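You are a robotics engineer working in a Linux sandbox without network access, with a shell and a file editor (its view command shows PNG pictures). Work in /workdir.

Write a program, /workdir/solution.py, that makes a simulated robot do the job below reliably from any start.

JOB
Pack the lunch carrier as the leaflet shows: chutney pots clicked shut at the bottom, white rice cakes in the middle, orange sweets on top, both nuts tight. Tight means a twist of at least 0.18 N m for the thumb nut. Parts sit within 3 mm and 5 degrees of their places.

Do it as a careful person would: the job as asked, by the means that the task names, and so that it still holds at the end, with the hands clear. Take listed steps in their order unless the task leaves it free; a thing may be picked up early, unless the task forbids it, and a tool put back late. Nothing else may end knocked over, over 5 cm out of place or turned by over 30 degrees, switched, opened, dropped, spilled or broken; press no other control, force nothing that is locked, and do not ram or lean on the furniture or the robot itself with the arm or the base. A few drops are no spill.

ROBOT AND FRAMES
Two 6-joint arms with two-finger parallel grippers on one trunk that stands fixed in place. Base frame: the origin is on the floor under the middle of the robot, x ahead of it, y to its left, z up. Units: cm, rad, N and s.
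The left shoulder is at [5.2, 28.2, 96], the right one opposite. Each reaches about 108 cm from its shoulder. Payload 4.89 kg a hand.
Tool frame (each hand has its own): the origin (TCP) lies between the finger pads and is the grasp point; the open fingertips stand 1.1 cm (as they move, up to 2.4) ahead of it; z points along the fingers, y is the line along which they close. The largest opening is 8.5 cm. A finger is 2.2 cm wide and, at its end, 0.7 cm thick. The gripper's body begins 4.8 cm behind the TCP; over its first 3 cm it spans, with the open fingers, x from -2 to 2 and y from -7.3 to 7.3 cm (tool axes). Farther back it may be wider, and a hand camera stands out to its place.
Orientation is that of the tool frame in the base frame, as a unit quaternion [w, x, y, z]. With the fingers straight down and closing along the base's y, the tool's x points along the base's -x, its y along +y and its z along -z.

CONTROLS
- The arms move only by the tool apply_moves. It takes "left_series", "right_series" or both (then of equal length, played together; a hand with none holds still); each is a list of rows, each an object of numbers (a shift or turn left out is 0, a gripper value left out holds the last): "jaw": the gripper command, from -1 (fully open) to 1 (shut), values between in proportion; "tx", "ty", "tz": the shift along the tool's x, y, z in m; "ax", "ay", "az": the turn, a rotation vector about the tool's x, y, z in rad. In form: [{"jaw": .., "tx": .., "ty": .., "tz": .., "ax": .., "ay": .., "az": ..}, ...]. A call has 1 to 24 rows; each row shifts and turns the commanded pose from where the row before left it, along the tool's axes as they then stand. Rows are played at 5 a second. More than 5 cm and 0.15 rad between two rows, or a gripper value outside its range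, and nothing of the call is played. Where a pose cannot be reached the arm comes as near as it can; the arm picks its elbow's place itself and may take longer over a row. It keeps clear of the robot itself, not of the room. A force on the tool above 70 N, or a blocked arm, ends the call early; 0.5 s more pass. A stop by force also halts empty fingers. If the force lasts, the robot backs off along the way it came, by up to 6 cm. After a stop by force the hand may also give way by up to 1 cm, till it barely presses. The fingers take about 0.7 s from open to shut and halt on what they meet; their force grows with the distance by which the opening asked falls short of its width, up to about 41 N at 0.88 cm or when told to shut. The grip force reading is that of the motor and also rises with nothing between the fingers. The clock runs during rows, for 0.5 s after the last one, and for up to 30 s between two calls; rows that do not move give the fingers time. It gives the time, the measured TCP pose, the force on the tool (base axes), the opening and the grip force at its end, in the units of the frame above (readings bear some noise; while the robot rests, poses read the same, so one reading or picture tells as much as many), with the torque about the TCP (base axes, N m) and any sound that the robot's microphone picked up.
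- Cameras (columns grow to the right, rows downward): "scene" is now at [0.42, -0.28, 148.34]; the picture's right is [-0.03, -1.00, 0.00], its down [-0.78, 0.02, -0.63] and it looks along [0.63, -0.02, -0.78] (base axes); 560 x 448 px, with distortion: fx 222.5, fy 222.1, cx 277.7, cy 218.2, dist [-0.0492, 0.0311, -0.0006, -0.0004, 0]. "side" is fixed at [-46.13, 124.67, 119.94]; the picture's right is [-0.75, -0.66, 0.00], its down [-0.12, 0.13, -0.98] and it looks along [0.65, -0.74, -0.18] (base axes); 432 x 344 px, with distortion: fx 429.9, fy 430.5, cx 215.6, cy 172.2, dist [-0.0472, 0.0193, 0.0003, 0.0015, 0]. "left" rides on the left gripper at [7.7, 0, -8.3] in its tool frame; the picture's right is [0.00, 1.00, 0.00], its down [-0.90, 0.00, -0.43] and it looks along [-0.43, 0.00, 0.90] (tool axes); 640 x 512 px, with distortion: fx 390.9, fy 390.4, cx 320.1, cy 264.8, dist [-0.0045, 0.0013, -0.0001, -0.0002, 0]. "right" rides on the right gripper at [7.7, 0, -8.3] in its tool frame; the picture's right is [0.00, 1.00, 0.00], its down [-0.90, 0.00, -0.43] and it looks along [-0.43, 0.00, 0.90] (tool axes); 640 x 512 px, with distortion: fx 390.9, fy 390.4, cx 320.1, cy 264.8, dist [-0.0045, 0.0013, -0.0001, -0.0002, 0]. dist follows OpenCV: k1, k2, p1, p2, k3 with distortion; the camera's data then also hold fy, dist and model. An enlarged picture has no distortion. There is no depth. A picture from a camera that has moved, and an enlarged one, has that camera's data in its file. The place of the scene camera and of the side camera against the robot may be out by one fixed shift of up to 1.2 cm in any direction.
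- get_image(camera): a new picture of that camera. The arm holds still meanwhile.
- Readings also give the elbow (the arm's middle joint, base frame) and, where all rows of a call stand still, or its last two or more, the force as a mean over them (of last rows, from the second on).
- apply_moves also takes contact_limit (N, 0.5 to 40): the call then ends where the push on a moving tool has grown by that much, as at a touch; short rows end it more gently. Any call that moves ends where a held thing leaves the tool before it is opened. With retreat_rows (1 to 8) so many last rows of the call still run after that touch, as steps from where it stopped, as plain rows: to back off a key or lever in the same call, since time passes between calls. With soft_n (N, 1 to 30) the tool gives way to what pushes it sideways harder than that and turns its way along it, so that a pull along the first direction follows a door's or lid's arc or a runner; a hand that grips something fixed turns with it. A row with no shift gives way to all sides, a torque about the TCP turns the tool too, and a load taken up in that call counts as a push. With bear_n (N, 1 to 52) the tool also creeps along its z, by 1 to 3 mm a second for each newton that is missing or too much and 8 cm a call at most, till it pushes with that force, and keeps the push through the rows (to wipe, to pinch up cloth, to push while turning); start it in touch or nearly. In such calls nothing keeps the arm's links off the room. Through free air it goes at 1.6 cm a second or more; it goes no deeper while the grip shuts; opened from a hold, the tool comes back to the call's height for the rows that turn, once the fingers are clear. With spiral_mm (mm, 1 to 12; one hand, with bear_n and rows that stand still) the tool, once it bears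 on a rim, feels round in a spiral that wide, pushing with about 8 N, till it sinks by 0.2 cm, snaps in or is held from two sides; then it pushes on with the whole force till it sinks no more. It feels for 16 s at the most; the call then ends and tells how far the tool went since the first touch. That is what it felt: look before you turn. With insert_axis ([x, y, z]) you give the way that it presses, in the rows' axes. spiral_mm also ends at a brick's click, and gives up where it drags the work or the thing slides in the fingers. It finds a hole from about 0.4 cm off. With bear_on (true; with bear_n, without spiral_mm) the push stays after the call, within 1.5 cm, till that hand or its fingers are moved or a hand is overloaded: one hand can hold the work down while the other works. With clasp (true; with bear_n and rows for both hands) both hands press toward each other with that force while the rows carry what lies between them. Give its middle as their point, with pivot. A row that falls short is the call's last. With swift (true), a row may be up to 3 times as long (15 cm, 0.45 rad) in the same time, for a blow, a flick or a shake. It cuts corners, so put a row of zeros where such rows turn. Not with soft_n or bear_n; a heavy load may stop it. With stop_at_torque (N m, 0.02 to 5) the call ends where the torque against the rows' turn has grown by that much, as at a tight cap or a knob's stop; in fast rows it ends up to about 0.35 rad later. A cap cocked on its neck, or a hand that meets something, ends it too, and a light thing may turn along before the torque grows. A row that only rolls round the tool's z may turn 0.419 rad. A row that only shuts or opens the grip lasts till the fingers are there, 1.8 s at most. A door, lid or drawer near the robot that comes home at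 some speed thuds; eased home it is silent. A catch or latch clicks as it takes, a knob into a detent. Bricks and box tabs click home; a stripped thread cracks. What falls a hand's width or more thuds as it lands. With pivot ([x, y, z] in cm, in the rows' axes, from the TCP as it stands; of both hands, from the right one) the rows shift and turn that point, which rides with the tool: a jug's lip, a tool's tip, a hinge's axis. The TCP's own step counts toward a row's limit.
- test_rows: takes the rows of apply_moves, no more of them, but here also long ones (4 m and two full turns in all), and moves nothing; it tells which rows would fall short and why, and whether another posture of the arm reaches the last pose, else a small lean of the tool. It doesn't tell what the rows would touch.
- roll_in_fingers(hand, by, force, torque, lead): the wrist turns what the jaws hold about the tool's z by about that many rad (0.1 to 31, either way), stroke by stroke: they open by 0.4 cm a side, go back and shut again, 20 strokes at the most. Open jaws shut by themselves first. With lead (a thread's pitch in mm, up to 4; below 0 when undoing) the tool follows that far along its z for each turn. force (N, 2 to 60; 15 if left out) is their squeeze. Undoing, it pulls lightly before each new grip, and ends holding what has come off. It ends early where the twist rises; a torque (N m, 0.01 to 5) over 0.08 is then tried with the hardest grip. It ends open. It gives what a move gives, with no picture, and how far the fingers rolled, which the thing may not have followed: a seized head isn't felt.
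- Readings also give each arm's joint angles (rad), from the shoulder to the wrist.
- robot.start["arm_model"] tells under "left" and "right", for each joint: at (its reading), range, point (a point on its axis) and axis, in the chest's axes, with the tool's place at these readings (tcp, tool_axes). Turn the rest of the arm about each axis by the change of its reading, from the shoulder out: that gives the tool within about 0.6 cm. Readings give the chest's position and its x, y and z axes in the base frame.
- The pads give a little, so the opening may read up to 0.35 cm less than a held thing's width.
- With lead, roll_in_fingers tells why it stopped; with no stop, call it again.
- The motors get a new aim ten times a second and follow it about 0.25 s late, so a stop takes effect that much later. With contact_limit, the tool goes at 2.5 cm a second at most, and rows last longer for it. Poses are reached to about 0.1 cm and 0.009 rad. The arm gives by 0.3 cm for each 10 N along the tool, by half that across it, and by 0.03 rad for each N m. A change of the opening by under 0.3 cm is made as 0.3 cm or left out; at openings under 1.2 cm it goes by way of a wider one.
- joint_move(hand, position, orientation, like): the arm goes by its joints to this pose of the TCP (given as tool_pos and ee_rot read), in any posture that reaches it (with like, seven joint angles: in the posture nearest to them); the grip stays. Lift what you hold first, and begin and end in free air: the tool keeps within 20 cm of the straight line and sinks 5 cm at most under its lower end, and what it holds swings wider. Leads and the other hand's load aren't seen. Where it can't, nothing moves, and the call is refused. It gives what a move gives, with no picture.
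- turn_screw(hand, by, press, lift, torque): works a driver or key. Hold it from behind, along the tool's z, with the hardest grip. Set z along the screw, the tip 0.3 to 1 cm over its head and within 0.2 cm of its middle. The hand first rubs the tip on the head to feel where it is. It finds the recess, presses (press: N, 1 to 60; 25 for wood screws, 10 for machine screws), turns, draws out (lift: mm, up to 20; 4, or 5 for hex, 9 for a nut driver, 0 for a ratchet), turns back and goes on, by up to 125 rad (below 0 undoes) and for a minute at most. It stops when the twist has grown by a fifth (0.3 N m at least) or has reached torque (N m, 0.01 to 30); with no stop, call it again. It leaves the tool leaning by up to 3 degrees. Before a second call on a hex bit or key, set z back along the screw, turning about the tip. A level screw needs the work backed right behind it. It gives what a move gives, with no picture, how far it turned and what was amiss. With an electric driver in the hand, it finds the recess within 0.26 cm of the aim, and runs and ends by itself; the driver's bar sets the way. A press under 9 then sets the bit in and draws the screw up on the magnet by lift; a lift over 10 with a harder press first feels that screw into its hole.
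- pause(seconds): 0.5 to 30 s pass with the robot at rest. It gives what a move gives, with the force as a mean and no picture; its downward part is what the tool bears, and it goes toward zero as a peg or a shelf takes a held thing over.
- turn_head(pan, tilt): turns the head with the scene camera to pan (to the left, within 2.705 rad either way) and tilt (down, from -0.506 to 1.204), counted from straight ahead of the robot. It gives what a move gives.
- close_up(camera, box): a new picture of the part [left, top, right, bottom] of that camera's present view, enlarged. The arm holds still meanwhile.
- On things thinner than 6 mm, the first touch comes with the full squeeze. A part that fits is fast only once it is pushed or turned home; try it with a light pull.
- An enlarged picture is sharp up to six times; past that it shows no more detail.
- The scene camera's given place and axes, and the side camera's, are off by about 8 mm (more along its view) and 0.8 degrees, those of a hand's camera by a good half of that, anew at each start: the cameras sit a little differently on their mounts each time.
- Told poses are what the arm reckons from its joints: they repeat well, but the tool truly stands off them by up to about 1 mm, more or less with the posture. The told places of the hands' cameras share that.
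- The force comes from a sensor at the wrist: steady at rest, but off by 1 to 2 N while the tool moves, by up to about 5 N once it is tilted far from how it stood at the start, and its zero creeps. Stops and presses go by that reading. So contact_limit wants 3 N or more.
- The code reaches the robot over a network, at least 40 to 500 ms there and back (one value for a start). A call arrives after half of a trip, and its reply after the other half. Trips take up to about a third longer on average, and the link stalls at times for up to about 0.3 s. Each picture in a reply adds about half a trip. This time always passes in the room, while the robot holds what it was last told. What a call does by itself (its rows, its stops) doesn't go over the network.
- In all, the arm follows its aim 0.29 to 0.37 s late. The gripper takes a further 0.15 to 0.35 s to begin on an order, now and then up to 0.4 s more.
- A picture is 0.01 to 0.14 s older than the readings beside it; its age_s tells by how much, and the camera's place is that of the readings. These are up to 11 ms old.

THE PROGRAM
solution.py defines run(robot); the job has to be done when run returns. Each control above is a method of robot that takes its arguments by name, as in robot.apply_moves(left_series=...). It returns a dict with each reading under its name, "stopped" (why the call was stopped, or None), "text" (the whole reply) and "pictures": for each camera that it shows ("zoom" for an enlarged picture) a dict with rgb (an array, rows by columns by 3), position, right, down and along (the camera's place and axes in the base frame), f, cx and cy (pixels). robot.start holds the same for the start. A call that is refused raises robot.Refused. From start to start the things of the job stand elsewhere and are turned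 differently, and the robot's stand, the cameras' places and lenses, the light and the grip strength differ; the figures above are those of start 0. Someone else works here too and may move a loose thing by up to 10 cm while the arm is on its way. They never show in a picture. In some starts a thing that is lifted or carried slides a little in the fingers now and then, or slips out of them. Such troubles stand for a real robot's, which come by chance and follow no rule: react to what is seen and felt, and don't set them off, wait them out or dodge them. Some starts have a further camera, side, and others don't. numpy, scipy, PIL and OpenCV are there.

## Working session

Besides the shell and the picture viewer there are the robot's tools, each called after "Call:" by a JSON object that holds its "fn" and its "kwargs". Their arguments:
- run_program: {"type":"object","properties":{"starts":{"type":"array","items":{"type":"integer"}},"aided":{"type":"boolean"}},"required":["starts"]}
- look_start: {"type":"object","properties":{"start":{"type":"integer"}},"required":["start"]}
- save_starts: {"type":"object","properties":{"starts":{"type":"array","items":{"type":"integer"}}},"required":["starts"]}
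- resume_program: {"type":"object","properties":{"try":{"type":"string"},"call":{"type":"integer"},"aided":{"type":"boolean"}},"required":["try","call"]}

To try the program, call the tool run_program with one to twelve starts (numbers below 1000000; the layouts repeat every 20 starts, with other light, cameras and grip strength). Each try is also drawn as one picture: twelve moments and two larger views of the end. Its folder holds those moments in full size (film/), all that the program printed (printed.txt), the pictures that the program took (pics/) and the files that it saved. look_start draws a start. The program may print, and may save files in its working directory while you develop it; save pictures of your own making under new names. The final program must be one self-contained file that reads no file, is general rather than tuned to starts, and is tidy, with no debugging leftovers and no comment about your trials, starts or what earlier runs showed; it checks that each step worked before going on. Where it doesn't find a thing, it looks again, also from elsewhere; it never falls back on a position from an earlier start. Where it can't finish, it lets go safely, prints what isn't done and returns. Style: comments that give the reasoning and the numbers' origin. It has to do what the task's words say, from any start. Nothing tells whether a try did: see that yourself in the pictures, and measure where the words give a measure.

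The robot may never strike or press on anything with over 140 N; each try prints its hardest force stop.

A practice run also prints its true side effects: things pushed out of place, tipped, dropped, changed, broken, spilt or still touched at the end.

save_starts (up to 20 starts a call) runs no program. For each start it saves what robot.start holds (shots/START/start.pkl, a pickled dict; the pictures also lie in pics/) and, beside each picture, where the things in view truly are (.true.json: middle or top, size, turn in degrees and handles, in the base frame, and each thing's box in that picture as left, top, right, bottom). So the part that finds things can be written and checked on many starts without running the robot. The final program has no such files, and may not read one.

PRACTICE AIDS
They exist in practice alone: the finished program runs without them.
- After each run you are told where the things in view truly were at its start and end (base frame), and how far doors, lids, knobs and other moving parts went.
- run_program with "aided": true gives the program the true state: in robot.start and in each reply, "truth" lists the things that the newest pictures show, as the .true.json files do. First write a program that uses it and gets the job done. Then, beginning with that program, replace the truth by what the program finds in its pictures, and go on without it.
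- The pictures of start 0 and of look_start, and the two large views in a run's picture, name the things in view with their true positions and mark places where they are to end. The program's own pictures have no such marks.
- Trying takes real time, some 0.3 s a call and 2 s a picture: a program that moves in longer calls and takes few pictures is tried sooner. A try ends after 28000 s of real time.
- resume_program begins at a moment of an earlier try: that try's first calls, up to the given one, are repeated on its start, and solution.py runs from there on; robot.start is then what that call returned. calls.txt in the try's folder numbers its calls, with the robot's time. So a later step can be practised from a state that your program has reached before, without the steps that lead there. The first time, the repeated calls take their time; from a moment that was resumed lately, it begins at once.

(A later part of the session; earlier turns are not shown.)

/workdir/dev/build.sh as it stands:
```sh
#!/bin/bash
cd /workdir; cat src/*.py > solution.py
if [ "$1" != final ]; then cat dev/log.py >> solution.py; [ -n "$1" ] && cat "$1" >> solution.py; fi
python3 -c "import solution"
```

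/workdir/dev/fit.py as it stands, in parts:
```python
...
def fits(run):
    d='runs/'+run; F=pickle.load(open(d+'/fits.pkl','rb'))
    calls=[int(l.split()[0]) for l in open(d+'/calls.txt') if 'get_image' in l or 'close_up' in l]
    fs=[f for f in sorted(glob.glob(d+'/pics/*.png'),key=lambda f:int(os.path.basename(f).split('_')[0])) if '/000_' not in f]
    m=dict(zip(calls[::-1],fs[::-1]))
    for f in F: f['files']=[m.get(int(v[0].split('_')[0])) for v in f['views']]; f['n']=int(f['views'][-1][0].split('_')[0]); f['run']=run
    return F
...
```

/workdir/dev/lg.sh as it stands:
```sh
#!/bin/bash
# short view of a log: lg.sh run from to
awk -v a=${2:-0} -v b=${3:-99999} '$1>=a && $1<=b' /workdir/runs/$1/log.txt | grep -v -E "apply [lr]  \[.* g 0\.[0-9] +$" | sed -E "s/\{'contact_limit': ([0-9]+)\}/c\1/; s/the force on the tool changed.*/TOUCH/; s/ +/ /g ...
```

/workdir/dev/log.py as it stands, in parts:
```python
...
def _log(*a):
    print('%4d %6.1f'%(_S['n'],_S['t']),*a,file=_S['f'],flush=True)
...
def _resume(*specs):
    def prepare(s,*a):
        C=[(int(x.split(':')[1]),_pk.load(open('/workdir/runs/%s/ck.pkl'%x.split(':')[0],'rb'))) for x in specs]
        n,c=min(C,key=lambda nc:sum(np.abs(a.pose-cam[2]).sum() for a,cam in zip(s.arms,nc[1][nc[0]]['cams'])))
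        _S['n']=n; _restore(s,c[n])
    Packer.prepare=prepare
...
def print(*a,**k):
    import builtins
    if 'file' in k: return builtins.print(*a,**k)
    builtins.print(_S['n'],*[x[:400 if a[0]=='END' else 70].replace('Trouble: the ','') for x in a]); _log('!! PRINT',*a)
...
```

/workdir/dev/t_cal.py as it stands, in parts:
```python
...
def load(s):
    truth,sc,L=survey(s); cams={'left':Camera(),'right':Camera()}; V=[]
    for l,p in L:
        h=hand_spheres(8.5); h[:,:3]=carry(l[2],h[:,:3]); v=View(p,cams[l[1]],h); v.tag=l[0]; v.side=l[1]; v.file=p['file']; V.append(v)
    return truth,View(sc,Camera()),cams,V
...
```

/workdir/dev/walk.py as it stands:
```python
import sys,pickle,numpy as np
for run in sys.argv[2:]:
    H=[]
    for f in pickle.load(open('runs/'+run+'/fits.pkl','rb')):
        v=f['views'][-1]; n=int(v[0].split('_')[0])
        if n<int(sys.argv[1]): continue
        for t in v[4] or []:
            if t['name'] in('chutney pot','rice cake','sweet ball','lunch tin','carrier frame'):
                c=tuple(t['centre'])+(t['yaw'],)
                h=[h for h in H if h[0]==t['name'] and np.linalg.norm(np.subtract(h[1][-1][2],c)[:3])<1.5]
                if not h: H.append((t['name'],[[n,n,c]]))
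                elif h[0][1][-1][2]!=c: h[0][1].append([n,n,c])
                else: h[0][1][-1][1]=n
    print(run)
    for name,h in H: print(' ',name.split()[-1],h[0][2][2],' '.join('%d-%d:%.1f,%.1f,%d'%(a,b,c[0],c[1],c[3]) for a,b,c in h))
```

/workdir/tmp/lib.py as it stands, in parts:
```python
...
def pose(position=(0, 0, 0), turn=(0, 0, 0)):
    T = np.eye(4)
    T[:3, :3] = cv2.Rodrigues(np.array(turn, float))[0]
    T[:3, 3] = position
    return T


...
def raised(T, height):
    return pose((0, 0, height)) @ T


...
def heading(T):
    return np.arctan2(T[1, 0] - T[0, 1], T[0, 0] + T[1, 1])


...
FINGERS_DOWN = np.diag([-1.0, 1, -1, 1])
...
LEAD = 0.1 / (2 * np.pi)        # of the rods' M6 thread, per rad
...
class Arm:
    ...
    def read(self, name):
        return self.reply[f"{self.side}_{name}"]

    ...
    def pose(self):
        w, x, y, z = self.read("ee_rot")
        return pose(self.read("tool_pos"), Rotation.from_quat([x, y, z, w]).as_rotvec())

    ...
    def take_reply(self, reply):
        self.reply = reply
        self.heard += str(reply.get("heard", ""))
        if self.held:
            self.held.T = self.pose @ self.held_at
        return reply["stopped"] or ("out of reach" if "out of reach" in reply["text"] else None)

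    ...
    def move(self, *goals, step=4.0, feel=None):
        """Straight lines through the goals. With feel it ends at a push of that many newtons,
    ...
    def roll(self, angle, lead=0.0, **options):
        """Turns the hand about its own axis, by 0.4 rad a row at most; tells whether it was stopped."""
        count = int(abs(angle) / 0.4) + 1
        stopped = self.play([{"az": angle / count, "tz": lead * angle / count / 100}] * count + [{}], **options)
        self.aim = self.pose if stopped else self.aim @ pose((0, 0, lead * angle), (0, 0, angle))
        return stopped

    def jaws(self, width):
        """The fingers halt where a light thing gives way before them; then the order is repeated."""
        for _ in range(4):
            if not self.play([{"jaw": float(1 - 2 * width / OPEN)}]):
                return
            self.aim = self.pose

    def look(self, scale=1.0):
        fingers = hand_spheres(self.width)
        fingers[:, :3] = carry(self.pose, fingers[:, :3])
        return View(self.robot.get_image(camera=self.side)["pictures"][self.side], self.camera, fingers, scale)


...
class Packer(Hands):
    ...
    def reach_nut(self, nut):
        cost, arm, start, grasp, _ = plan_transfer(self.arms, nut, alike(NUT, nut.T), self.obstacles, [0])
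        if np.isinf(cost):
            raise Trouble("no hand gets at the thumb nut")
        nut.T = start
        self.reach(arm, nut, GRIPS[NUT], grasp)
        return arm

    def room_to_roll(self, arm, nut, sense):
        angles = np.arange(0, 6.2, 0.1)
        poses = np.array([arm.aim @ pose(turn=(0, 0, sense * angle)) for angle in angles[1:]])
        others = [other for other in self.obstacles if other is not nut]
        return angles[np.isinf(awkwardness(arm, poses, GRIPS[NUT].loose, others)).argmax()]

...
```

```bash
cd /workdir && python3 dev/walk.py 424 031_start6; python3 dev/walk.py 540 031_start7; dev/lg.sh 031_start6 | grep roll_ | cut -c1-130;  dev/lg.sh 031_start7 | grep roll_ | cut -c1-130; grep END runs/031_start[67]/printed.txt
```

```text
031_start6
  frame 81.5 424-523:63.8,-4.0,-50 533-552:63.7,-3.9,-50
  tin 76.8 424-510:63.8,-4.0,-50 520-523:63.8,-4.0,-49 533-536:63.7,-4.0,-50 543-543:63.7,-3.9,-50 552-552:63.7,-4.0,-50
  tin 80.9 424-523:63.7,-4.0,-50 533-552:63.6,-3.9,-50
  tin 85.0 424-523:63.8,-4.0,-50 533-552:63.7,-3.9,-50
  pot 76.3 424-471:66.1,-2.0,149 481-484:66.0,-2.0,149 494-510:66.1,-2.0,149 520-523:66.1,-2.0,150 533-536:66.0,-1.9,149 543-543:66.0,-1.9,149 552-552:66.0,-2.0,149
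  cake 80.3 424-471:61.4,-5.9,174 481-484:61.3,-5.9,174 494-523:61.4,-5.9,174 533-552:61.3,-5.8,174
  ball 84.8 424-471:66.1,-2.0,28 481-484:66.1,-2.1,28 494-510:66.1,-2.1,29 520-523:66.1,-2.0,29 533-552:66.0,-2.0,28
  pot 76.3 424-484:61.5,-5.9,-175 494-523:61.6,-5.9,-175 533-536:61.5,-5.8,-175 543-543:61.5,-5.8,-175 552-552:61.4,-5.8,-176
  cake 80.3 424-471:66.0,-2.0,174 481-484:65.9,-2.1,174 494-510:66.0,-2.1,174 520-523:66.0,-2.0,175 533-552:65.9,-2.0,174
  ball 84.8 424-471:61.4,-5.9,-175 481-484:61.4,-5.9,-176 494-523:61.5,-5.9,-175 533-543:61.4,-5.8,-176 552-552:61.3,-5.8,-176
031_start7
  frame 81.5 540-672:71.1,-3.8,-45
  tin 76.8 540-672:71.1,-3.7,135
  tin 80.9 540-599:71.1,-3.8,135 609-628:71.1,-3.9,135 638-672:71.1,-3.8,135
  tin 85.0 540-628:71.1,-3.8,-45 638-662:71.2,-3.7,-45 672-672:71.2,-3.8,-45
  pot 76.3 540-672:73.2,-1.5,-169
  cake 80.3 540-586:69.0,-6.0,173 596-599:69.0,-6.0,174 609-628:69.0,-6.0,173 638-662:69.1,-5.9,173 672-672:69.0,-5.9,173
  ball 84.8 540-586:69.1,-5.9,102 596-599:69.0,-5.9,102 609-628:69.1,-6.0,102 638-653:69.1,-5.9,102 662-662:69.1,-5.9,102 672-672:69.1,-5.9,102
  pot 76.3 540-599:69.0,-5.8,145 609-628:69.0,-5.9,145 638-672:69.0,-5.8,144
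  cake 80.3 540-672:73.3,-1.7,170
  ball 84.8 540-653:73.3,-1.7,111 662-662:73.3,-1.6,111 672-672:73.3,-1.7,111
489 roll_ l {'by': 30 'torque': 0.25 'lead': 1.0} [68.63 -9.66 91.57] F [0.1 0.1 -0.6] w 3.83 g 0.1 17.977 
490 roll_ l {'by': 14.023 'torque': 0.25 'lead': 1.0} [68.62 -9.64 91.33] F [-0.4 -0.4 -0.2] w 3.83 g 0.0 14.032 
528 roll_ l {'by': 30 'torque': 0.25 'lead': 1.0} [58.97 1.71 91.75] F [-0.4 -0.7 -0.5] w 3.83 g 0.0 17.977 
529 roll_ l {'by': 14.023 'torque': 0.25 'lead': 1.0} [59.02 1.72 91.73] F [-0.9 0.0 -0.3] w 3.8 g 0.1 14.032 
539 roll_ l {'by': 25 'torque': 0.25 'lead': 1.0} [59.01 1.76 91.3] F [-0.1 -0.8 -0.2] w 3.83 g 0.1 6.685 the twist at the wrist r
548 roll_ l {'by': 25 'torque': 0.25 'lead': 1.0} [68.46 -9.62 91.28] F [-1.0 -0.1 -0.2] w 3.89 g 0.0 5.236 the twist at the wrist
557 roll_ l {'by': 25 'torque': 0.25 'lead': 1.0} [58.93 1.82 91.33] F [-0.5 -0.3 -0.4] w 3.83 g 0.1 the twist at the wrist rose t
604 roll_ r {'by': 30 'torque': 0.25 'lead': 1.0} [76.38 -9.01 91.69] F [-0.8 -0.2 -0.1] w 3.89 g 0.0 17.279 
605 roll_ r {'by': 14.721 'torque': 0.25 'lead': 1.0} [76.39 -9.01 91.44] F [-0.9 -0.4 0.2] w 3.89 g 0.1 14.731 
645 roll_ l {'by': 30 'torque': 0.25 'lead': 1.0} [65.87 1.42 91.57] F [0.3 1.2 0.2] w 3.84 g 0.1 17.977 
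646 roll_ l {'by': 14.023 'torque': 0.25 'lead': 1.0} [65.84 1.43 91.42] F [-0.2 0.7 1.2] w 3.84 g 0.1 14.032 
657 roll_ l {'by': 25 'torque': 0.25 'lead': 1.0} [65.86 1.41 91.37] F [0.9 0.5 0.9] w 3.84 g 0.1 6.213 the twist at the wrist ros
667 roll_ r {'by': 25 'torque': 0.25 'lead': 1.0} [76.34 -9.09 91.37] F [0.1 -0.6 -0.3] w 3.84 g 0.0 5.864 the twist at the wrist 
677 roll_ l {'by': 25 'torque': 0.25 'lead': 1.0} [65.77 1.53 91.29] F [0.7 1.2 1.5] w 3.89 g 0.1 the twist at the wrist rose to t
runs/031_start6/printed.txt:568 END lid 0.03 lid 0.03 tin 0.10 tin 0.10 tin 0.00 lid 0.00 handle 0.15 pot 0.06 cake 0.11 sweet 0.06 pot 0.06 cake 0.10 sweet 0.12 nut 0.08 nut 0.08
runs/031_start7/printed.txt:689 END tin 0.10 tin 0.00 tin 0.10 lid 0.10 handle 0.11 pot 0.19 cake 0.03 sweet 0.13 pot 0.13 cake 0.08 sweet 0.10 lid 0.18 nut 0.07 lid 0.12 nut 0.07
```

```bash
cd /workdir && cat > /tmp/x.py <<'E'
_resume('032_start3:642')
def tighten(s,nut):
    arm=s.reach_nut(nut); arm.jaws(3.4)
    def show(tag,pic=False):
        arm.take_reply(s.robot.pause(seconds=0.5)); out=''
        if pic:
            tr=arm.look().truth; out=' '.join('%s%s/%s/%s'%(t['name'][:3],np.array(t['centre']),t['yaw'],t['tilt']) for t in tr if t['name'] in('carrier frame','sweet ball') or t['name']=='thumb nut' and np.linalg.norm(t['centre']-nut.middle)<2)
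        _log('X',tag,'yaw %.3f'%heading(arm.pose@FINGERS_DOWN),'M',arm.read('moment'),'F',arm.read('ft_force'),out)
    for k in range(4):
        arm.roll(-s.room_to_roll(arm,nut,-1)); room=s.room_to_roll(arm,nut,1); show('free')
        arm.jaws(0); show('gripped',True)
        st=arm.roll(room-1.5,LEAD,stop_at_torque=0.04); show('rolled %s'%bool(st),True)
        if st: break
        arm.jaws(3.4)
    for k in range(25):
        if abs(arm.read('moment')[2])>.235: break
        arm.roll(0.06); show('step',k%2)
    show('top',True)
    for k in range(6):
        arm.roll(-0.015); show('back',True)
        if abs(arm.read('moment')[2])<.03: break
    arm.jaws(3.4); show('open',True)
    arm.move(raised(arm.aim, 5), step=1.5)
Packer.tighten=tighten
E
dev/build.sh /tmp/x.py
```

```text
(no output)
```

Call:
{"fn": "resume_program", "kwargs": {"try": "032_start3", "call": 642, "aided": true}}

```text
start 3: the program ran to its end; ended at 1546 s after 284 calls; force stops 0; side effects: none; picture: runs/033_start3/film.png
truly, at the start (base frame, cm): carrier frame middle [66.8, -4.6, 81.5], turned -46.0 degrees; lunch tin middle [53.9, -14.4, 76.2], turned -56.0 degrees; lunch tin middle [38.8, -0.3, 76.2], turned -49.0 degrees; lunch tin middle [49.4, 10.9, 76.2], turned -47.0 degrees; carrier lid middle [90.4, -20.1, 75.2], turned -53.0 degrees; carrier handle middle [71.6, 7.0, 76.6], turned -46.0 degrees; chutney pot middle [64.3, -29.0, 75.7], turned 138.0 degrees; rice cake middle [70.2, -34.3, 75.6], turned 138.0 degrees; sweet ball middle [75.2, -38.6, 76.0], turned -55.0 degrees; chutney pot middle [68.8, -21.2, 75.7], turned 89.0 degrees; rice cake middle [75.5, -28.4, 75.6], turned 138.0 degrees; sweet ball middle [83.8, -33.0, 76.0],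 turned 82.0 degrees; pot lid middle [77.6, -13.3, 74.6], turned 129.0 degrees; thumb nut middle [65.9, 25.3, 74.9], turned 146.0 degrees; pot lid middle [83.4, -6.6, 74.6], turned 138.0 degrees; thumb nut middle [54.8, 21.7, 74.9], turned 12.0 degrees
truly, at the end (base frame, cm): carrier frame middle [66.8, -4.5, 81.5], turned -46.0 degrees; lunch tin middle [66.9, -4.4, 76.8], turned -46.0 degrees; lunch tin middle [66.8, -4.5, 80.9], turned -46.0 degrees; lunch tin middle [66.8, -4.6, 85.0], turned -46.0 degrees; carrier lid middle [66.8, -4.5, 88.0], turned -46.0 degrees; carrier handle middle [66.8, -4.5, 90.2], turned -46.0 degrees; thumb nut middle [61.7, 0.8, 89.0], turned 110.0 degrees; thumb nut middle [72.0, -9.8, 89.0], turned -154.0 degrees; light switch rocker middle [62.5, 48.4, 119.3], turned to 7.0 degrees (shut -7.0, open 7.0)
truly, parts that move: light switch rocker turns from -7 (shut) to 7 (open) degrees: 7 at the start, 7 to 7 on the way, 7 at the end; kettle lid turns from 0 (shut) to 82 (open) degrees: -0 at the start, -0 to -0 on the way, -0 at the end; top tea counter drawer slides from 0 (shut) to 475 (open) mm: 0 at the start, 0 to 0 on the way, 0 at the end
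925 END sweet 0.11 sweet 0.07 tin 0.14 tin 0.00 tin 0.10 lid 0.00 handle 0.05 nut 0.07 nut 0.08
926 The carrier is packed.
```

```bash
cd /workdir && dev/lg.sh 033_start3 | grep -E " X |TROUB" | cut -c1-200
```

```text
652 X free yaw 2.392 M [0.09 0.14 0.0] F [1.0 -0.6 0.5] 
655 X gripped yaw 2.392 M [0.03 0.14 -0.02] F [-0.6 -1.5 0.5] car[66.8 -4.5 81.5]/-47.0/0 swe[68.9 -2.5 84.8]/-2.0/0 swe[64.6 -6.6 84.8]/116.0/0 thu[61.7 0.9 89]/-34.0/0
658 X rolled True yaw 2.014 M [0.0 0.07 0.03] F [0.7 0.1 -0.2] car[66.8 -4.5 81.5]/-47.0/0 swe[68.9 -2.5 84.8]/-2.0/0 swe[64.6 -6.6 84.8]/116.0/0 thu[61.7 0.9 89]/-56.0/0
660 X step yaw 1.948 M [0.02 0.13 0.01] F [0.7 -0.1 0.0] 
663 X step yaw 1.892 M [0.06 0.16 0.0] F [0.9 -0.4 0.2] car[66.8 -4.5 81.5]/-47.0/0 swe[68.9 -2.5 84.8]/-2.0/0 swe[64.6 -6.6 84.8]/116.0/0 thu[61.7 0.9 89]/-63.0/0
665 X step yaw 1.829 M [-0.01 0.14 0.0] F [0.9 0.1 -0.2] 
668 X step yaw 1.771 M [0.08 0.08 0.0] F [0.4 -0.5 0.4] car[66.8 -4.5 81.5]/-47.0/0 swe[68.9 -2.5 84.8]/-2.0/0 swe[64.6 -6.6 84.8]/116.0/0 thu[61.7 0.9 89]/-70.0/0
670 X step yaw 1.708 M [-0.03 0.1 0.0] F [0.5 0.3 0.0] 
673 X step yaw 1.649 M [0.04 0.13 0.0] F [0.8 -0.1 -0.3] car[66.8 -4.5 81.5]/-47.0/0 swe[68.9 -2.5 84.8]/-2.0/0 swe[64.6 -6.6 84.8]/116.0/0 thu[61.7 0.9 89]/-77.0/0
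675 X step yaw 1.591 M [0.0 0.15 -0.01] F [0.8 0.1 -0.2] 
678 X step yaw 1.528 M [0.03 0.06 0.0] F [0.2 -0.1 -0.4] car[66.8 -4.5 81.5]/-47.0/0 swe[68.9 -2.5 84.8]/-2.0/0 swe[64.6 -6.6 84.8]/116.0/0 thu[61.7 0.9 89]/-83.0/0
680 X step yaw 1.468 M [0.03 0.14 0.0] F [0.9 -0.2 -0.2] 
683 X step yaw 1.415 M [0.05 0.07 -0.01] F [0.3 -0.3 -0.3] car[66.8 -4.5 81.5]/-47.0/0 swe[68.9 -2.5 84.8]/-2.0/0 swe[64.6 -6.6 84.8]/116.0/0 thu[61.7 0.9 89]/-90.0/0
685 X step yaw 1.351 M [0.03 0.09 0.0] F [0.5 -0.1 -0.1] 
688 X step yaw 1.290 M [0.08 0.16 0.0] F [1.0 -0.3 -0.3] car[66.8 -4.5 81.5]/-47.0/0 swe[68.9 -2.5 84.8]/-2.0/0 swe[64.6 -6.6 84.8]/116.0/0 thu[61.7 0.9 89]/-97.0/0
690 X step yaw 1.228 M [0.04 0.13 -0.01] F [0.8 -0.2 0.5] 
693 X step yaw 1.169 M [0.06 0.3 -0.03] F [1.6 -0.7 0.0] car[66.8 -4.5 81.5]/-47.0/0 swe[68.9 -2.5 84.8]/-2.0/0 swe[64.6 -6.6 84.8]/116.0/0 thu[61.7 0.9 89]/-104.0/0
695 X step yaw 1.106 M [0.03 0.19 0.01] F [1.0 0.0 -0.2] 
698 X step yaw 1.049 M [0.12 0.25 -0.03] F [0.8 -0.5 -0.5] car[66.8 -4.5 81.5]/-47.0/0 swe[68.9 -2.5 84.8]/-2.0/0 swe[64.6 -6.6 84.8]/116.0/0 thu[61.7 0.9 89]/-110.0/0
700 X step yaw 0.987 M [0.03 0.12 0.0] F [0.8 0.0 -0.5] 
703 X step yaw 0.929 M [0.03 0.06 -0.01] F [0.3 0.0 -0.4] car[66.8 -4.5 81.5]/-47.0/0 swe[68.9 -2.5 84.8]/-2.0/0 swe[64.6 -6.6 84.8]/116.0/0 thu[61.7 0.9 89]/-117.0/0
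705 X step yaw 0.869 M [0.04 0.11 -0.01] F [0.8 -0.1 -0.2] 
708 X step yaw 0.810 M [0.12 0.1 0.01] F [0.5 -0.6 0.1] car[66.8 -4.5 81.5]/-47.0/0 swe[68.9 -2.5 84.8]/-2.0/0 swe[64.6 -6.6 84.8]/116.0/0 thu[61.7 0.9 89]/-124.0/0
710 X step yaw 0.754 M [0.06 0.08 0.01] F [0.5 -0.3 0.0] 
713 X step yaw 0.690 M [0.04 0.12 0.0] F [0.7 -0.1 -0.4] car[66.8 -4.5 81.5]/-47.0/0 swe[68.9 -2.5 84.8]/-2.0/0 swe[64.6 -6.6 84.8]/116.0/0 thu[61.7 0.9 89]/-131.0/0
715 X step yaw 0.626 M [0.13 0.13 0.0] F [0.8 -0.8 -0.7] 
718 X step yaw 0.572 M [0.07 0.13 -0.01] F [0.6 -0.2 -0.1] car[66.8 -4.5 81.5]/-47.0/0 swe[68.9 -2.5 84.8]/-2.0/0 swe[64.6 -6.6 84.8]/116.0/0 thu[61.7 0.9 89]/-137.0/0
720 X step yaw 0.509 M [-0.03 0.14 -0.03] F [0.7 0.2 0.0] 
722 X top yaw 0.509 M [0.03 0.16 -0.03] F [1.5 -0.2 0.0] car[66.8 -4.5 81.5]/-47.0/0 swe[68.9 -2.5 84.8]/-2.0/0 swe[64.6 -6.6 84.8]/116.0/0 thu[61.7 0.9 89]/-140.0/0
725 X back yaw 0.524 M [0.14 0.25 -0.03] F [1.0 -0.6 0.0] car[66.8 -4.5 81.5]/-47.0/0 swe[68.9 -2.5 84.8]/-2.0/0 swe[64.6 -6.6 84.8]/116.0/0 thu[61.7 0.9 89]/-139.0/0
728 X back yaw 0.540 M [0.12 0.22 -0.03] F [1.3 -0.6 0.5] car[66.8 -4.5 81.5]/-47.0/0 swe[68.9 -2.5 84.8]/-2.0/0 swe[64.6 -6.6 84.8]/116.0/0 thu[61.7 0.9 89]/-137.0/0
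731 X back yaw 0.549 M [0.16 0.23 -0.03] F [1.1 -0.6 0.2] car[66.8 -4.5 81.5]/-47.0/0 swe[68.9 -2.5 84.8]/-2.0/0 swe[64.6 -6.6 84.8]/116.0/0 thu[61.7 0.9 89]/-137.0/0
734 X back yaw 0.568 M [0.15 0.2 -0.03] F [1.4 -1.0 -0.3] car[66.8 -4.5 81.5]/-47.0/0 swe[68.9 -2.5 84.8]/-2.0/0 swe[64.6 -6.6 84.8]/116.0/0 thu[61.7 0.9 89]/-135.0/0
737 X back yaw 0.584 M [0.16 0.17 -0.02] F [1.3 -0.9 0.0] car[66.8 -4.5 81.5]/-47.0/0 swe[68.9 -2.5 84.8]/-2.0/0 swe[64.6 -6.6 84.8]/116.0/0 thu[61.7 0.9 89]/-134.0/0
740 X open yaw 0.582 M [0.04 0.06 0.0] F [0.5 -0.2 -0.1] car[66.8 -4.5 81.5]/-47.0/0 swe[68.9 -2.5 84.8]/-2.0/0 swe[64.6 -6.6 84.8]/116.0/0 thu[61.7 0.9 89]/-134.0/0
751 X free yaw 2.292 M [0.05 0.13 0.0] F [0.8 -0.4 -0.3] 
754 X gripped yaw 2.292 M [0.08 0.11 0.01] F [0.7 -2.1 -0.1] car[66.8 -4.5 81.5]/-46.0/0 swe[68.9 -2.6 84.8]/-2.0/0 swe[64.7 -6.6 84.8]/116.0/0 thu[72 -9.8 89]/-55.0/0
757 X rolled True yaw 2.058 M [0.05 0.08 0.02] F [0.4 -0.2 -0.3] car[66.8 -4.5 81.5]/-46.0/0 swe[68.9 -2.6 84.8]/-2.0/0 swe[64.7 -6.6 84.8]/116.0/0 thu[72 -9.8 89]/-69.0/0
759 X step yaw 2.001 M [0.05 0.08 0.03] F [0.5 -0.3 -0.3] 
762 X step yaw 1.939 M [0.12 0.13 0.02] F [0.9 -0.8 0.0] car[66.8 -4.5 81.5]/-46.0/0 swe[68.9 -2.6 84.8]/-2.0/0 swe[64.7 -6.6 84.8]/116.0/0 thu[72 -9.8 89]/-75.0/0
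764 X step yaw 1.877 M [0.05 0.14 0.01] F [1.0 -0.2 0.1] 
767 X step yaw 1.819 M [0.07 0.04 -0.01] F [0.2 -0.2 0.0] car[66.8 -4.5 81.5]/-46.0/0 swe[68.9 -2.6 84.8]/-2.0/0 swe[64.7 -6.6 84.8]/116.0/0 thu[72 -9.8 89]/-82.0/0
769 X step yaw 1.758 M [0.06 0.11 0.01] F [0.8 -0.4 -0.3] 
772 X step yaw 1.702 M [0.06 0.14 0.01] F [1.1 -0.3 -0.2] car[66.8 -4.5 81.5]/-46.0/0 swe[68.9 -2.6 84.8]/-2.0/0 swe[64.7 -6.6 84.8]/116.0/0 thu[72 -9.8 89]/-89.0/0
774 X step yaw 1.639 M [0.1 0.08 0.01] F [0.5 -0.7 -0.5] 
777 X step yaw 1.578 M [0.12 0.07 0.02] F [0.6 -0.8 -0.2] car[66.8 -4.5 81.5]/-46.0/0 swe[68.9 -2.6 84.8]/-2.0/0 swe[64.7 -6.6 84.8]/116.0/0 thu[72 -9.8 89]/-96.0/0
779 X step yaw 1.517 M [0.11 0.11 0.01] F [0.9 -0.7 0.2] 
782 X step yaw 1.460 M [0.16 0.15 0.0] F [1.1 -1.0 0.0] car[66.8 -4.5 81.5]/-46.0/0 swe[68.9 -2.6 84.8]/-2.0/0 swe[64.7 -6.6 84.8]/116.0/0 thu[72 -9.8 89]/-103.0/0
784 X step yaw 1.397 M [0.07 0.1 0.01] F [0.7 -0.3 0.4] 
787 X step yaw 1.340 M [0.04 0.09 0.0] F [0.5 -0.2 0.0] car[66.8 -4.5 81.5]/-46.0/0 swe[68.9 -2.6 84.8]/-2.0/0 swe[64.7 -6.6 84.8]/116.0/0 thu[72 -9.8 89]/-110.0/0
789 X step yaw 1.280 M [0.07 0.14 0.01] F [0.9 -0.3 0.2] 
792 X step yaw 1.218 M [0.09 0.07 0.0] F [0.3 -0.5 0.1] car[66.8 -4.5 81.5]/-46.0/0 swe[68.9 -2.6 84.8]/-2.0/0 swe[64.7 -6.6 84.8]/116.0/0 thu[72 -9.8 89]/-117.0/0
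794 X step yaw 1.155 M [0.09 0.05 0.01] F [0.4 -0.4 -0.3] 
797 X step yaw 1.098 M [0.09 0.15 0.02] F [0.9 -0.5 -0.1] car[66.8 -4.5 81.5]/-46.0/0 swe[68.9 -2.6 84.8]/-2.0/0 swe[64.7 -6.6 84.8]/116.0/0 thu[72 -9.8 89]/-124.0/0
799 X step yaw 1.037 M [0.1 0.1 0.01] F [0.7 -0.4 0.5] 
802 X step yaw 0.981 M [0.17 0.12 0.02] F [0.7 -1.1 0.3] car[66.8 -4.5 81.5]/-46.0/0 swe[68.9 -2.6 84.8]/-2.0/0 swe[64.7 -6.6 84.8]/116.0/0 thu[72 -9.8 89]/-130.0/0
804 X step yaw 0.916 M [0.06 0.06 0.02] F [0.4 -0.2 0.1] 
807 X step yaw 0.860 M [0.06 0.17 0.02] F [1.2 -0.3 -0.2] car[66.8 -4.5 81.5]/-46.0/0 swe[68.9 -2.6 84.8]/-2.0/0 swe[64.7 -6.6 84.8]/116.0/0 thu[72 -9.8 89]/-137.0/0
809 X step yaw 0.797 M [0.05 0.15 0.01] F [1.0 -0.2 0.0] 
812 X step yaw 0.738 M [0.08 0.12 0.01] F [0.7 -0.4 0.2] car[66.8 -4.5 81.5]/-46.0/0 swe[68.9 -2.6 84.8]/-2.0/0 swe[64.7 -6.6 84.8]/116.0/0 thu[72 -9.9 89]/-144.0/0
814 X step yaw 0.674 M [0.07 0.09 0.0] F [0.5 -0.4 0.2] 
817 X step yaw 0.616 M [0.11 0.13 0.01] F [0.8 -0.5 0.3] car[66.8 -4.5 81.5]/-46.0/0 swe[68.9 -2.6 84.8]/-2.0/0 swe[64.7 -6.6 84.8]/116.0/0 thu[72 -9.9 89]/-151.0/0
819 X step yaw 0.557 M [0.03 0.08 0.02] F [0.5 -0.2 0.1] 
821 X top yaw 0.557 M [0.04 0.1 0.02] F [0.6 -0.2 0.1] car[66.8 -4.5 81.5]/-46.0/0 swe[68.9 -2.6 84.8]/-2.0/0 swe[64.7 -6.6 84.8]/116.0/0 thu[72 -9.9 89]/-155.0/0
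824 X back yaw 0.574 M [0.11 0.13 0.01] F [0.9 -0.7 0.0] car[66.8 -4.5 81.5]/-46.0/0 swe[68.9 -2.6 84.8]/-2.0/0 swe[64.7 -6.6 84.8]/116.0/0 thu[72 -9.9 89]/-154.0/0
827 X open yaw 0.574 M [0.07 0.09 0.01] F [0.6 -0.5 0.2] car[66.8 -4.5 81.5]/-46.0/0 swe[68.9 -2.6 84.8]/-2.0/0 swe[64.7 -6.6 84.8]/116.0/0 thu[72 -9.9 89]/-154.0/0
838 X free yaw 2.403 M [0.09 0.08 -0.01] F [0.6 -0.6 0.2] 
841 X gripped yaw 2.403 M [0.07 0.1 0.0] F [0.5 0.1 0.1] car[66.8 -4.5 81.5]/-46.0/0 swe[68.9 -2.5 84.8]/-2.0/0 swe[64.6 -6.6 84.8]/116.0/0 thu[61.7 0.8 89]/-134.0/0
844 X rolled True yaw 1.872 M [0.09 0.07 0.0] F [0.3 -0.6 0.1] car[66.8 -4.5 81.5]/-46.0/0 swe[68.9 -2.5 84.8]/-2.0/0 swe[64.6 -6.6 84.8]/116.0/0 thu[61.7 0.8 89]/-164.0/0
846 X step yaw 1.809 M [0.1 0.11 0.02] F [0.6 -0.6 0.1] 
849 X step yaw 1.749 M [0.14 0.05 0.01] F [0.4 -0.9 0.5] car[66.8 -4.5 81.5]/-46.0/0 swe[68.9 -2.5 84.8]/-2.0/0 swe[64.6 -6.6 84.8]/116.0/0 thu[61.7 0.8 89]/-171.0/0
851 X step yaw 1.687 M [0.03 0.06 0.01] F [0.4 -0.1 0.0] 
854 X step yaw 1.632 M [0.08 0.1 0.01] F [0.6 -0.5 0.0] car[66.8 -4.5 81.5]/-46.0/0 swe[68.9 -2.5 84.8]/-2.0/0 swe[64.6 -6.6 84.8]/116.0/0 thu[61.7 0.8 89]/-178.0/0
856 X step yaw 1.568 M [0.09 0.09 0.0] F [0.6 -0.6 0.3] 
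859 X step yaw 1.511 M [0.0 0.09 0.02] F [0.6 0.0 0.0] car[66.8 -4.5 81.5]/-46.0/0 swe[68.9 -2.5 84.8]/-2.0/0 swe[64.6 -6.6 84.8]/116.0/0 thu[61.7 0.8 89]/175.0/0
861 X step yaw 1.446 M [0.07 0.08 0.02] F [0.5 -0.4 0.2] 
864 X step yaw 1.392 M [0.08 0.15 0.02] F [0.9 -0.4 0.3] car[66.8 -4.5 81.5]/-46.0/0 swe[68.9 -2.5 84.8]/-2.0/0 swe[64.6 -6.6 84.8]/116.0/0 thu[61.7 0.8 89]/168.0/0
866 X step yaw 1.330 M [0.13 0.12 0.02] F [0.8 -0.9 -0.1] 
869 X step yaw 1.270 M [0.06 0.08 0.04] F [0.5 -0.5 0.1] car[66.8 -4.5 81.5]/-46.0/0 swe[68.9 -2.5 84.8]/-2.0/0 swe[64.6 -6.6 84.8]/116.0/0 thu[61.7 0.8 89]/161.0/0
871 X step yaw 1.211 M [0.06 0.02 0.01] F [0.1 -0.5 0.3] 
874 X step yaw 1.148 M [0.03 0.13 0.0] F [0.9 -0.2 -0.2] car[66.8 -4.5 81.5]/-46.0/0 swe[68.9 -2.5 84.8]/-2.0/0 swe[64.6 -6.6 84.8]/116.0/0 thu[61.7 0.8 89]/154.0/0
876 X step yaw 1.087 M [0.03 0.15 0.02] F [0.9 -0.2 0.1] 
879 X step yaw 1.031 M [-0.01 0.11 0.0] F [0.6 0.1 0.1] car[66.8 -4.5 81.5]/-46.0/0 swe[68.9 -2.5 84.8]/-2.0/0 swe[64.6 -6.6 84.8]/116.0/0 thu[61.7 0.8 89]/148.0/0
881 X step yaw 0.965 M [0.08 0.14 0.01] F [1.0 -0.5 0.3] 
884 X step yaw 0.907 M [0.04 0.12 0.01] F [0.8 -0.2 0.3] car[66.8 -4.5 81.5]/-46.0/0 swe[68.9 -2.5 84.8]/-2.0/0 swe[64.6 -6.6 84.8]/116.0/0 thu[61.7 0.8 89]/141.0/0
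886 X step yaw 0.849 M [0.08 0.12 0.02] F [0.8 -0.5 0.1] 
889 X step yaw 0.786 M [0.12 0.14 0.01] F [1.0 -0.9 0.0] car[66.8 -4.5 81.5]/-46.0/0 swe[68.9 -2.5 84.8]/-2.0/0 swe[64.6 -6.6 84.8]/116.0/0 thu[61.7 0.8 89]/134.0/0
891 X step yaw 0.730 M [0.07 0.19 0.02] F [1.3 -0.5 0.5] 
894 X step yaw 0.668 M [0.05 0.15 0.03] F [1.0 -0.4 -0.1] car[66.8 -4.5 81.5]/-46.0/0 swe[68.9 -2.5 84.8]/-2.0/0 swe[64.6 -6.6 84.8]/116.0/0 thu[61.7 0.8 89]/127.0/0
896 X step yaw 0.605 M [0.04 0.11 0.01] F [0.8 -0.2 0.0] 
899 X step yaw 0.549 M [0.03 0.12 0.01] F [0.8 -0.3 0.3] car[66.8 -4.5 81.5]/-46.0/0 swe[68.9 -2.5 84.8]/-2.0/0 swe[64.6 -6.6 84.8]/116.0/0 thu[61.7 0.8 89]/120.0/0
901 X step yaw 0.491 M [0.03 0.13 0.01] F [0.9 -0.3 0.1] 
904 X step yaw 0.427 M [0.05 0.15 0.01] F [0.9 -0.4 0.0] car[66.8 -4.5 81.5]/-46.0/0 swe[68.9 -2.5 84.8]/-2.0/0 swe[64.6 -6.6 84.8]/116.0/0 thu[61.7 0.8 89]/113.0/0
906 X step yaw 0.372 M [0.02 0.14 0.0] F [0.8 -0.1 0.2] 
908 X top yaw 0.372 M [0.02 0.11 0.01] F [0.7 -0.2 0.4] car[66.8 -4.5 81.5]/-46.0/0 swe[68.9 -2.5 84.8]/-2.0/0 swe[64.6 -6.6 84.8]/116.0/0 thu[61.7 0.8 89]/110.0/0
911 X back yaw 0.378 M [0.01 0.11 -0.01] F [0.7 -0.1 0.4] car[66.8 -4.5 81.5]/-46.0/0 swe[68.9 -2.5 84.8]/-2.0/0 swe[64.6 -6.6 84.8]/116.0/0 thu[61.7 0.8 89]/110.0/0
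914 X open yaw 0.378 M [0.0 0.11 0.0] F [0.7 0.0 0.4] car[66.8 -4.5 81.5]/-46.0/0 swe[68.9 -2.5 84.8]/-2.0/0 swe[64.6 -6.6 84.8]/116.0/0 thu[61.7 0.8 89]/110.0/0
```

```bash
cd /workdir && python3 -c "
import pickle; print(list(pickle.load(open('runs/033_start3/ck.pkl','rb'))))"; tail -1 runs/033_start3/calls.txt; cat > /tmp/x.py <<'E'
_resume('032_start3:642')
def tighten(s,nut):
    arm=s.reach_nut(nut); arm.jaws(3.4)
    def show(tag,pic=False):
        out=''
        if pic:
            tr=arm.look().truth; out=' '.join('%s%s/%d/%s'%(t['name'][:1],np.array(t['centre']),t['yaw'],t['tilt']) for t in tr if t['name'] in('carrier frame','sweet ball') or t['name']=='thumb nut' and np.linalg.norm(t['centre']-nut.middle)<2)
        _log('X',tag,'%.3f'%heading(arm.pose@FINGERS_DOWN),'M',arm.read('moment')[2],'F',arm.read('ft_force'),out)
    M=lambda:abs(arm.read('moment')[2])
    for k in range(4):
        arm.roll(-s.room_to_roll(arm,nut,-1)); arm.jaws(0)
        for j in range(17):
            if M()>.06: break
            arm.roll(0.2,LEAD)
        else:
            arm.jaws(3.4); continue
        break
    for k in range(25):
        show('step',k%2==0)
        if M()>.235: break
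        arm.roll(0.06)
    show('top',True)
    for k in range(5):
        arm.roll(-0.015); show('back',k%2)
        if M()<.04: break
    arm.jaws(3.4); show('open',True)
    arm.move(raised(arm.aim, 5), step=1.5)
Packer.tighten=tighten
E
dev/build.sh /tmp/x.py
```

```text
[642, 741, 828]
926 1545.3 s apply_moves
```

Call:
{"fn": "resume_program", "kwargs": {"try": "032_start3", "call": 642, "aided": true}}

```text
start 3: the program ran to its end; ended at 1447 s after 177 calls; force stops 0; side effects: none; picture: runs/034_start3/film.png
truly, at the start (base frame, cm): carrier frame middle [66.8, -4.6, 81.5], turned -46.0 degrees; lunch tin middle [53.9, -14.4, 76.2], turned -56.0 degrees; lunch tin middle [38.8, -0.3, 76.2], turned -49.0 degrees; lunch tin middle [49.4, 10.9, 76.2], turned -47.0 degrees; carrier lid middle [90.4, -20.1, 75.2], turned -53.0 degrees; carrier handle middle [71.6, 7.0, 76.6], turned -46.0 degrees; chutney pot middle [64.3, -29.0, 75.7], turned 138.0 degrees; rice cake middle [70.2, -34.3, 75.6], turned 138.0 degrees; sweet ball middle [75.2, -38.6, 76.0], turned -55.0 degrees; chutney pot middle [68.8, -21.2, 75.7], turned 89.0 degrees; rice cake middle [75.5, -28.4, 75.6], turned 138.0 degrees; sweet ball middle [83.8, -33.0, 76.0], turned 82.0 degrees; pot lid middle [77.6, -13.3, 74.6], turned 129.0 degrees; thumb nut middle [65.9, 25.3, 74.9], turned 146.0 degrees; pot lid middle [83.4, -6.6, 74.6], turned 138.0 degrees; thumb nut middle [54.8, 21.7, 74.9], turned 12.0 degrees
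truly, at the end (base frame, cm): carrier frame middle [66.9, -4.4, 81.5], turned -47.0 degrees; lunch tin middle [67.0, -4.4, 76.8], turned -47.0 degrees; lunch tin middle [66.8, -4.5, 80.9], turned -47.0 degrees; lunch tin middle [66.9, -4.5, 85.0], turned -47.0 degrees; carrier lid middle [66.8, -4.4, 88.0], turned -47.0 degrees; carrier handle middle [66.8, -4.4, 90.2], turned -47.0 degrees; thumb nut middle [61.8, 0.9, 88.9], turned -64.0 degrees; thumb nut middle [72.0, -9.8, 88.9], turned -26.0 degrees; light switch rocker middle [62.5, 48.4, 119.3], turned to 7.0 degrees (shut -7.0, open 7.0)
truly, parts that move: light switch rocker turns from -7 (shut) to 7 (open) degrees: 7 at the start, 7 to 7 on the way, 7 at the end
818 END tin 0.10 tin 0.14 tin 0.10 lid 0.10 handle 0.11 nut 0.13 nut 0.07
819 The carrier is packed.
```

```bash
cd /workdir && dev/lg.sh 034_start3 | grep -E " X |TROUB" | cut -c7-160 | head -60
```

```text
step 2.201 M 0.11 F [0.6 -0.6 -0.1] c[66.8 -4.5 81.5]/-46/0 t[61.7 0.9 88.9]/-70/0
step 2.143 M 0.13 F [0.8 -0.2 -0.1] 
step 2.083 M 0.12 F [0.3 -0.4 0.0] c[66.8 -4.5 81.5]/-47/0 t[61.7 0.9 88.9]/-76/0
step 2.023 M 0.15 F [0.2 -0.3 -0.6] 
step 1.965 M 0.22 F [0.3 -0.8 0.2] c[66.8 -4.5 81.5]/-47/0 t[61.7 0.9 88.9]/-81/0
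step 1.905 M 0.25 F [0.4 -0.4 -0.5] 
top 1.905 M 0.25 F [0.4 -0.4 -0.5] c[66.8 -4.5 81.5]/-47/0 t[61.7 0.9 88.9]/-83/0
back 1.907 M -0.07 F [0.3 -0.2 -0.1] 
back 1.923 M -0.06 F [0.9 -0.4 -0.7] c[66.8 -4.5 81.5]/-47/0 t[61.7 0.9 88.9]/-82/0
back 1.938 M -0.1 F [0.9 -0.4 -0.5] 
back 1.955 M -0.13 F [1.0 -0.3 -0.9] c[66.8 -4.5 81.5]/-47/0 t[61.7 0.9 88.9]/-81/0
back 1.969 M -0.15 F [0.4 -0.1 -0.4] 
open 1.969 M -0.01 F [0.7 -0.5 -0.8] c[66.8 -4.5 81.5]/-47/0 t[61.7 0.9 88.9]/-81/0
step 1.291 M -0.09 F [1.2 0.3 0.2] c[66.8 -4.5 81.5]/-47/0 t[71.9 -9.8 88.9]/56/0
step 1.233 M -0.01 F [0.3 -0.1 0.7] 
step 1.172 M -0.05 F [0.8 -0.6 0.3] c[66.8 -4.5 81.5]/-47/0 t[71.9 -9.8 88.9]/49/0
step 1.117 M 0.06 F [0.9 -0.1 0.0] 
step 1.050 M 0.03 F [1.0 -0.6 -0.5] c[66.8 -4.5 81.5]/-47/0 t[71.9 -9.8 88.9]/42/0
step 0.999 M 0.07 F [-0.1 0.1 -0.2] 
step 0.938 M 0.05 F [0.3 -0.6 -0.2] c[66.8 -4.5 81.5]/-47/0 t[71.9 -9.8 88.9]/36/0
step 0.874 M -0.01 F [0.3 0.2 -0.6] 
step 0.816 M 0.07 F [0.6 -0.7 0.0] c[66.8 -4.5 81.5]/-47/0 t[71.9 -9.8 88.9]/30/0
step 0.758 M 0.06 F [0.0 -0.5 0.3] 
step 0.696 M 0.1 F [0.8 -0.8 0.0] c[66.8 -4.5 81.5]/-47/0 t[71.9 -9.8 88.9]/23/0
step 0.633 M 0.09 F [0.8 -0.7 -0.3] 
step 0.574 M 0.09 F [0.5 -0.9 0.1] c[66.8 -4.5 81.5]/-47/0 t[71.9 -9.8 88.9]/16/0
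step 0.518 M 0.1 F [0.5 -0.6 0.0] 
step 0.458 M 0.1 F [-0.2 0.4 0.5] c[66.8 -4.5 81.5]/-47/0 t[71.9 -9.8 88.9]/10/0
step 0.399 M 0.1 F [-0.3 0.1 0.7] 
step 0.338 M 0.12 F [-0.3 0.1 0.8] c[66.8 -4.5 81.5]/-47/0 t[71.9 -9.9 88.9]/3/0
step 0.277 M 0.12 F [0.7 -0.3 -0.3] 
step 0.218 M 0.11 F [0.6 -0.2 -0.1] c[66.8 -4.5 81.5]/-47/0 t[71.9 -9.9 88.9]/-4/0
step 0.156 M 0.13 F [0.2 -0.4 -0.1] 
step 0.096 M 0.08 F [0.1 -0.5 -0.5] c[66.8 -4.5 81.5]/-47/0 t[71.9 -9.9 88.9]/-10/0
step 0.034 M 0.1 F [-0.3 -0.6 -2.1] 
step -0.020 M 0.17 F [-0.3 -0.3 -1.6] c[66.8 -4.5 81.5]/-47/0 t[71.9 -9.9 88.9]/-17/0
step -0.082 M 0.17 F [0.0 -2.1 -1.6] 
step -0.142 M 0.16 F [-0.8 -0.6 -2.5] c[66.8 -4.5 81.5]/-47/0 t[71.9 -9.9 88.9]/-23/0
top -0.198 M 0.18 F [-0.3 -1.1 -1.7] c[66.8 -4.5 81.5]/-47/0 t[71.9 -9.9 89]/-26/0
back -0.190 M 0.02 F [0.5 -0.8 -2.6] 
open -0.190 M 0.0 F [1.1 -0.3 -0.3] c[66.9 -4.5 81.5]/-46/0 t[72 -9.8 88.9]/-26/0
step 2.211 M 0.47 F [0.6 -0.7 -0.1] c[66.9 -4.4 81.5]/-47/0 t[61.8 0.9 88.9]/-64/0
top 2.211 M 0.47 F [0.6 -0.7 -0.1] c[66.9 -4.4 81.5]/-47/0 t[61.8 0.9 88.9]/-64/0
back 2.206 M 0.0 F [0.9 -0.4 -0.1] 
open 2.206 M 0.01 F [0.9 -0.6 -0.1] c[66.9 -4.4 81.5]/-47/0 t[61.8 0.9 88.9]/-64/0
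```

```bash
cd /workdir && dev/lg.sh 034_start3 | grep -v " X " | cut -c1-110 | tail -22; python3 - <<'E'
import pickle,numpy as np
for run in ('031_start3','032_start3','034_start3','031_start6','031_start7'):
    H={}
    for f in pickle.load(open('/workdir/runs/'+run+'/fits.pkl','rb')):
        v=f['views'][-1]
        for t in v[4] or []:
            if t['name']=='thumb nut' and t['centre'][2]>85:
                h=H.setdefault(t['centre'][1]>-4,[]); e=(t['centre'][2],t['yaw'])
                if not h or h[-1][1:]!=e: h.append((v[0][:3],*e))
    print(run,{k:h[-4:] for k,h in H.items()})
E
```

```text
642 plan thumb nut [61.7 0.78] cost 1.31 left lean 0 yaw -46 -> -46 [61.7 0.78 88.14] 0.1s
645 fit reach thumb nut q 0.82 moved [0 0.01 0] err [0.01 -0.01 0.09]
649 l c5 [61.72 0.82 91.47] F [0.7 -0.3 0.3] w 4.03 g 0.0 
652 l [61.73 0.79 91.51] F [0.0 -0.6 0.4] w 2.55 g 40.3 
672 l [61.78 0.86 91.47] F [1.1 1.1 0.1] w 2.6 g 39.5 
692 l [61.83 0.83 91.44] F [1.9 0.8 0.1] w 2.55 g 39.6 
712 plan thumb nut [71.97 -9.85] cost 1.30 left lean 0 yaw -46 -> -46 [71.97 -9.85 88.14] 0.0s
716 fit reach thumb nut q 0.80 moved [-0.05 -0.02 0] err [0.02 -0.02 0.09]
720 l c5 [71.89 -9.87 91.42] F [1.1 -0.1 0.4] w 4.03 g 0.2 
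723 l [71.93 -9.88 91.46] F [1.1 -0.2 0.0] w 2.55 g 40.1 
743 l [71.89 -9.84 91.42] F [0.2 -0.9 -0.1] w 2.55 g 39.8 
791 plan thumb nut [61.71 0.79] cost 1.32 left lean 0 yaw -46 -> -46 [61.71 0.79 88.14] 0.0s
794 fit reach thumb nut q 0.75 moved [-0.07 0.15 0] err [-0.03 0.04 0.19]
798 l c5 [61.8 0.91 91.49] F [0.7 -0.5 0.2] w 4.03 g 0.1 
801 l [61.79 0.92 91.49] F [-0.1 -0.9 -0.1] w 2.52 g 39.9 
818 !! PRINT END tin 0.10 tin 0.14 tin 0.10 lid 0.10 handle 0.11 nut 0.13 nut 0.07
819 !! PRINT The carrier is packed.
819 real 639 s
031_start3 {False: [('457', 90.6, -25.0), ('467', 89.5, -25.0), ('480', 89.0, -66.0), ('541', 88.9, -28.0)], True: [('509', 89.5, -9.0), ('521', 89.0, -35.0), ('532', 88.9, -58.0), ('541', 88.9, -59.0)]}
032_start3 {False: [('540', 89.0, -54.0), ('570', 89.0, -53.0), ('590', 89.0, -54.0), ('662', 88.9, -38.0)], True: [('619', 89.2, -145.0), ('629', 89.1, -90.0), ('642', 89.0, -35.0), ('654', 88.9, -62.0)]}
034_start3 {True: [('645', 89.0, -35.0), ('716', 88.9, -81.0), ('794', 88.9, -59.0)], False: [('645', 89.0, -54.0), ('716', 89.0, -55.0), ('794', 88.9, -26.0)]}
031_start6 {False: [('471', 90.7, 165.0), ('481', 89.5, 167.0), ('494', 89.0, 140.0), ('552', 88.9, 163.0)], True: [('520', 89.5, 139.0), ('533', 89.0, 112.0), ('543', 88.9, 84.0), ('552', 88.9, 87.0)]}
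031_start7 {False: [('586', 90.9, 25.0), ('596', 89.5, 10.0), ('609', 89.0, -24.0), ('672', 88.9, -6.0)], True: [('638', 89.5, 127.0), ('650', 89.0, 89.0), ('662', 88.9, 74.0), ('672', 88.9, 75.0)]}
```

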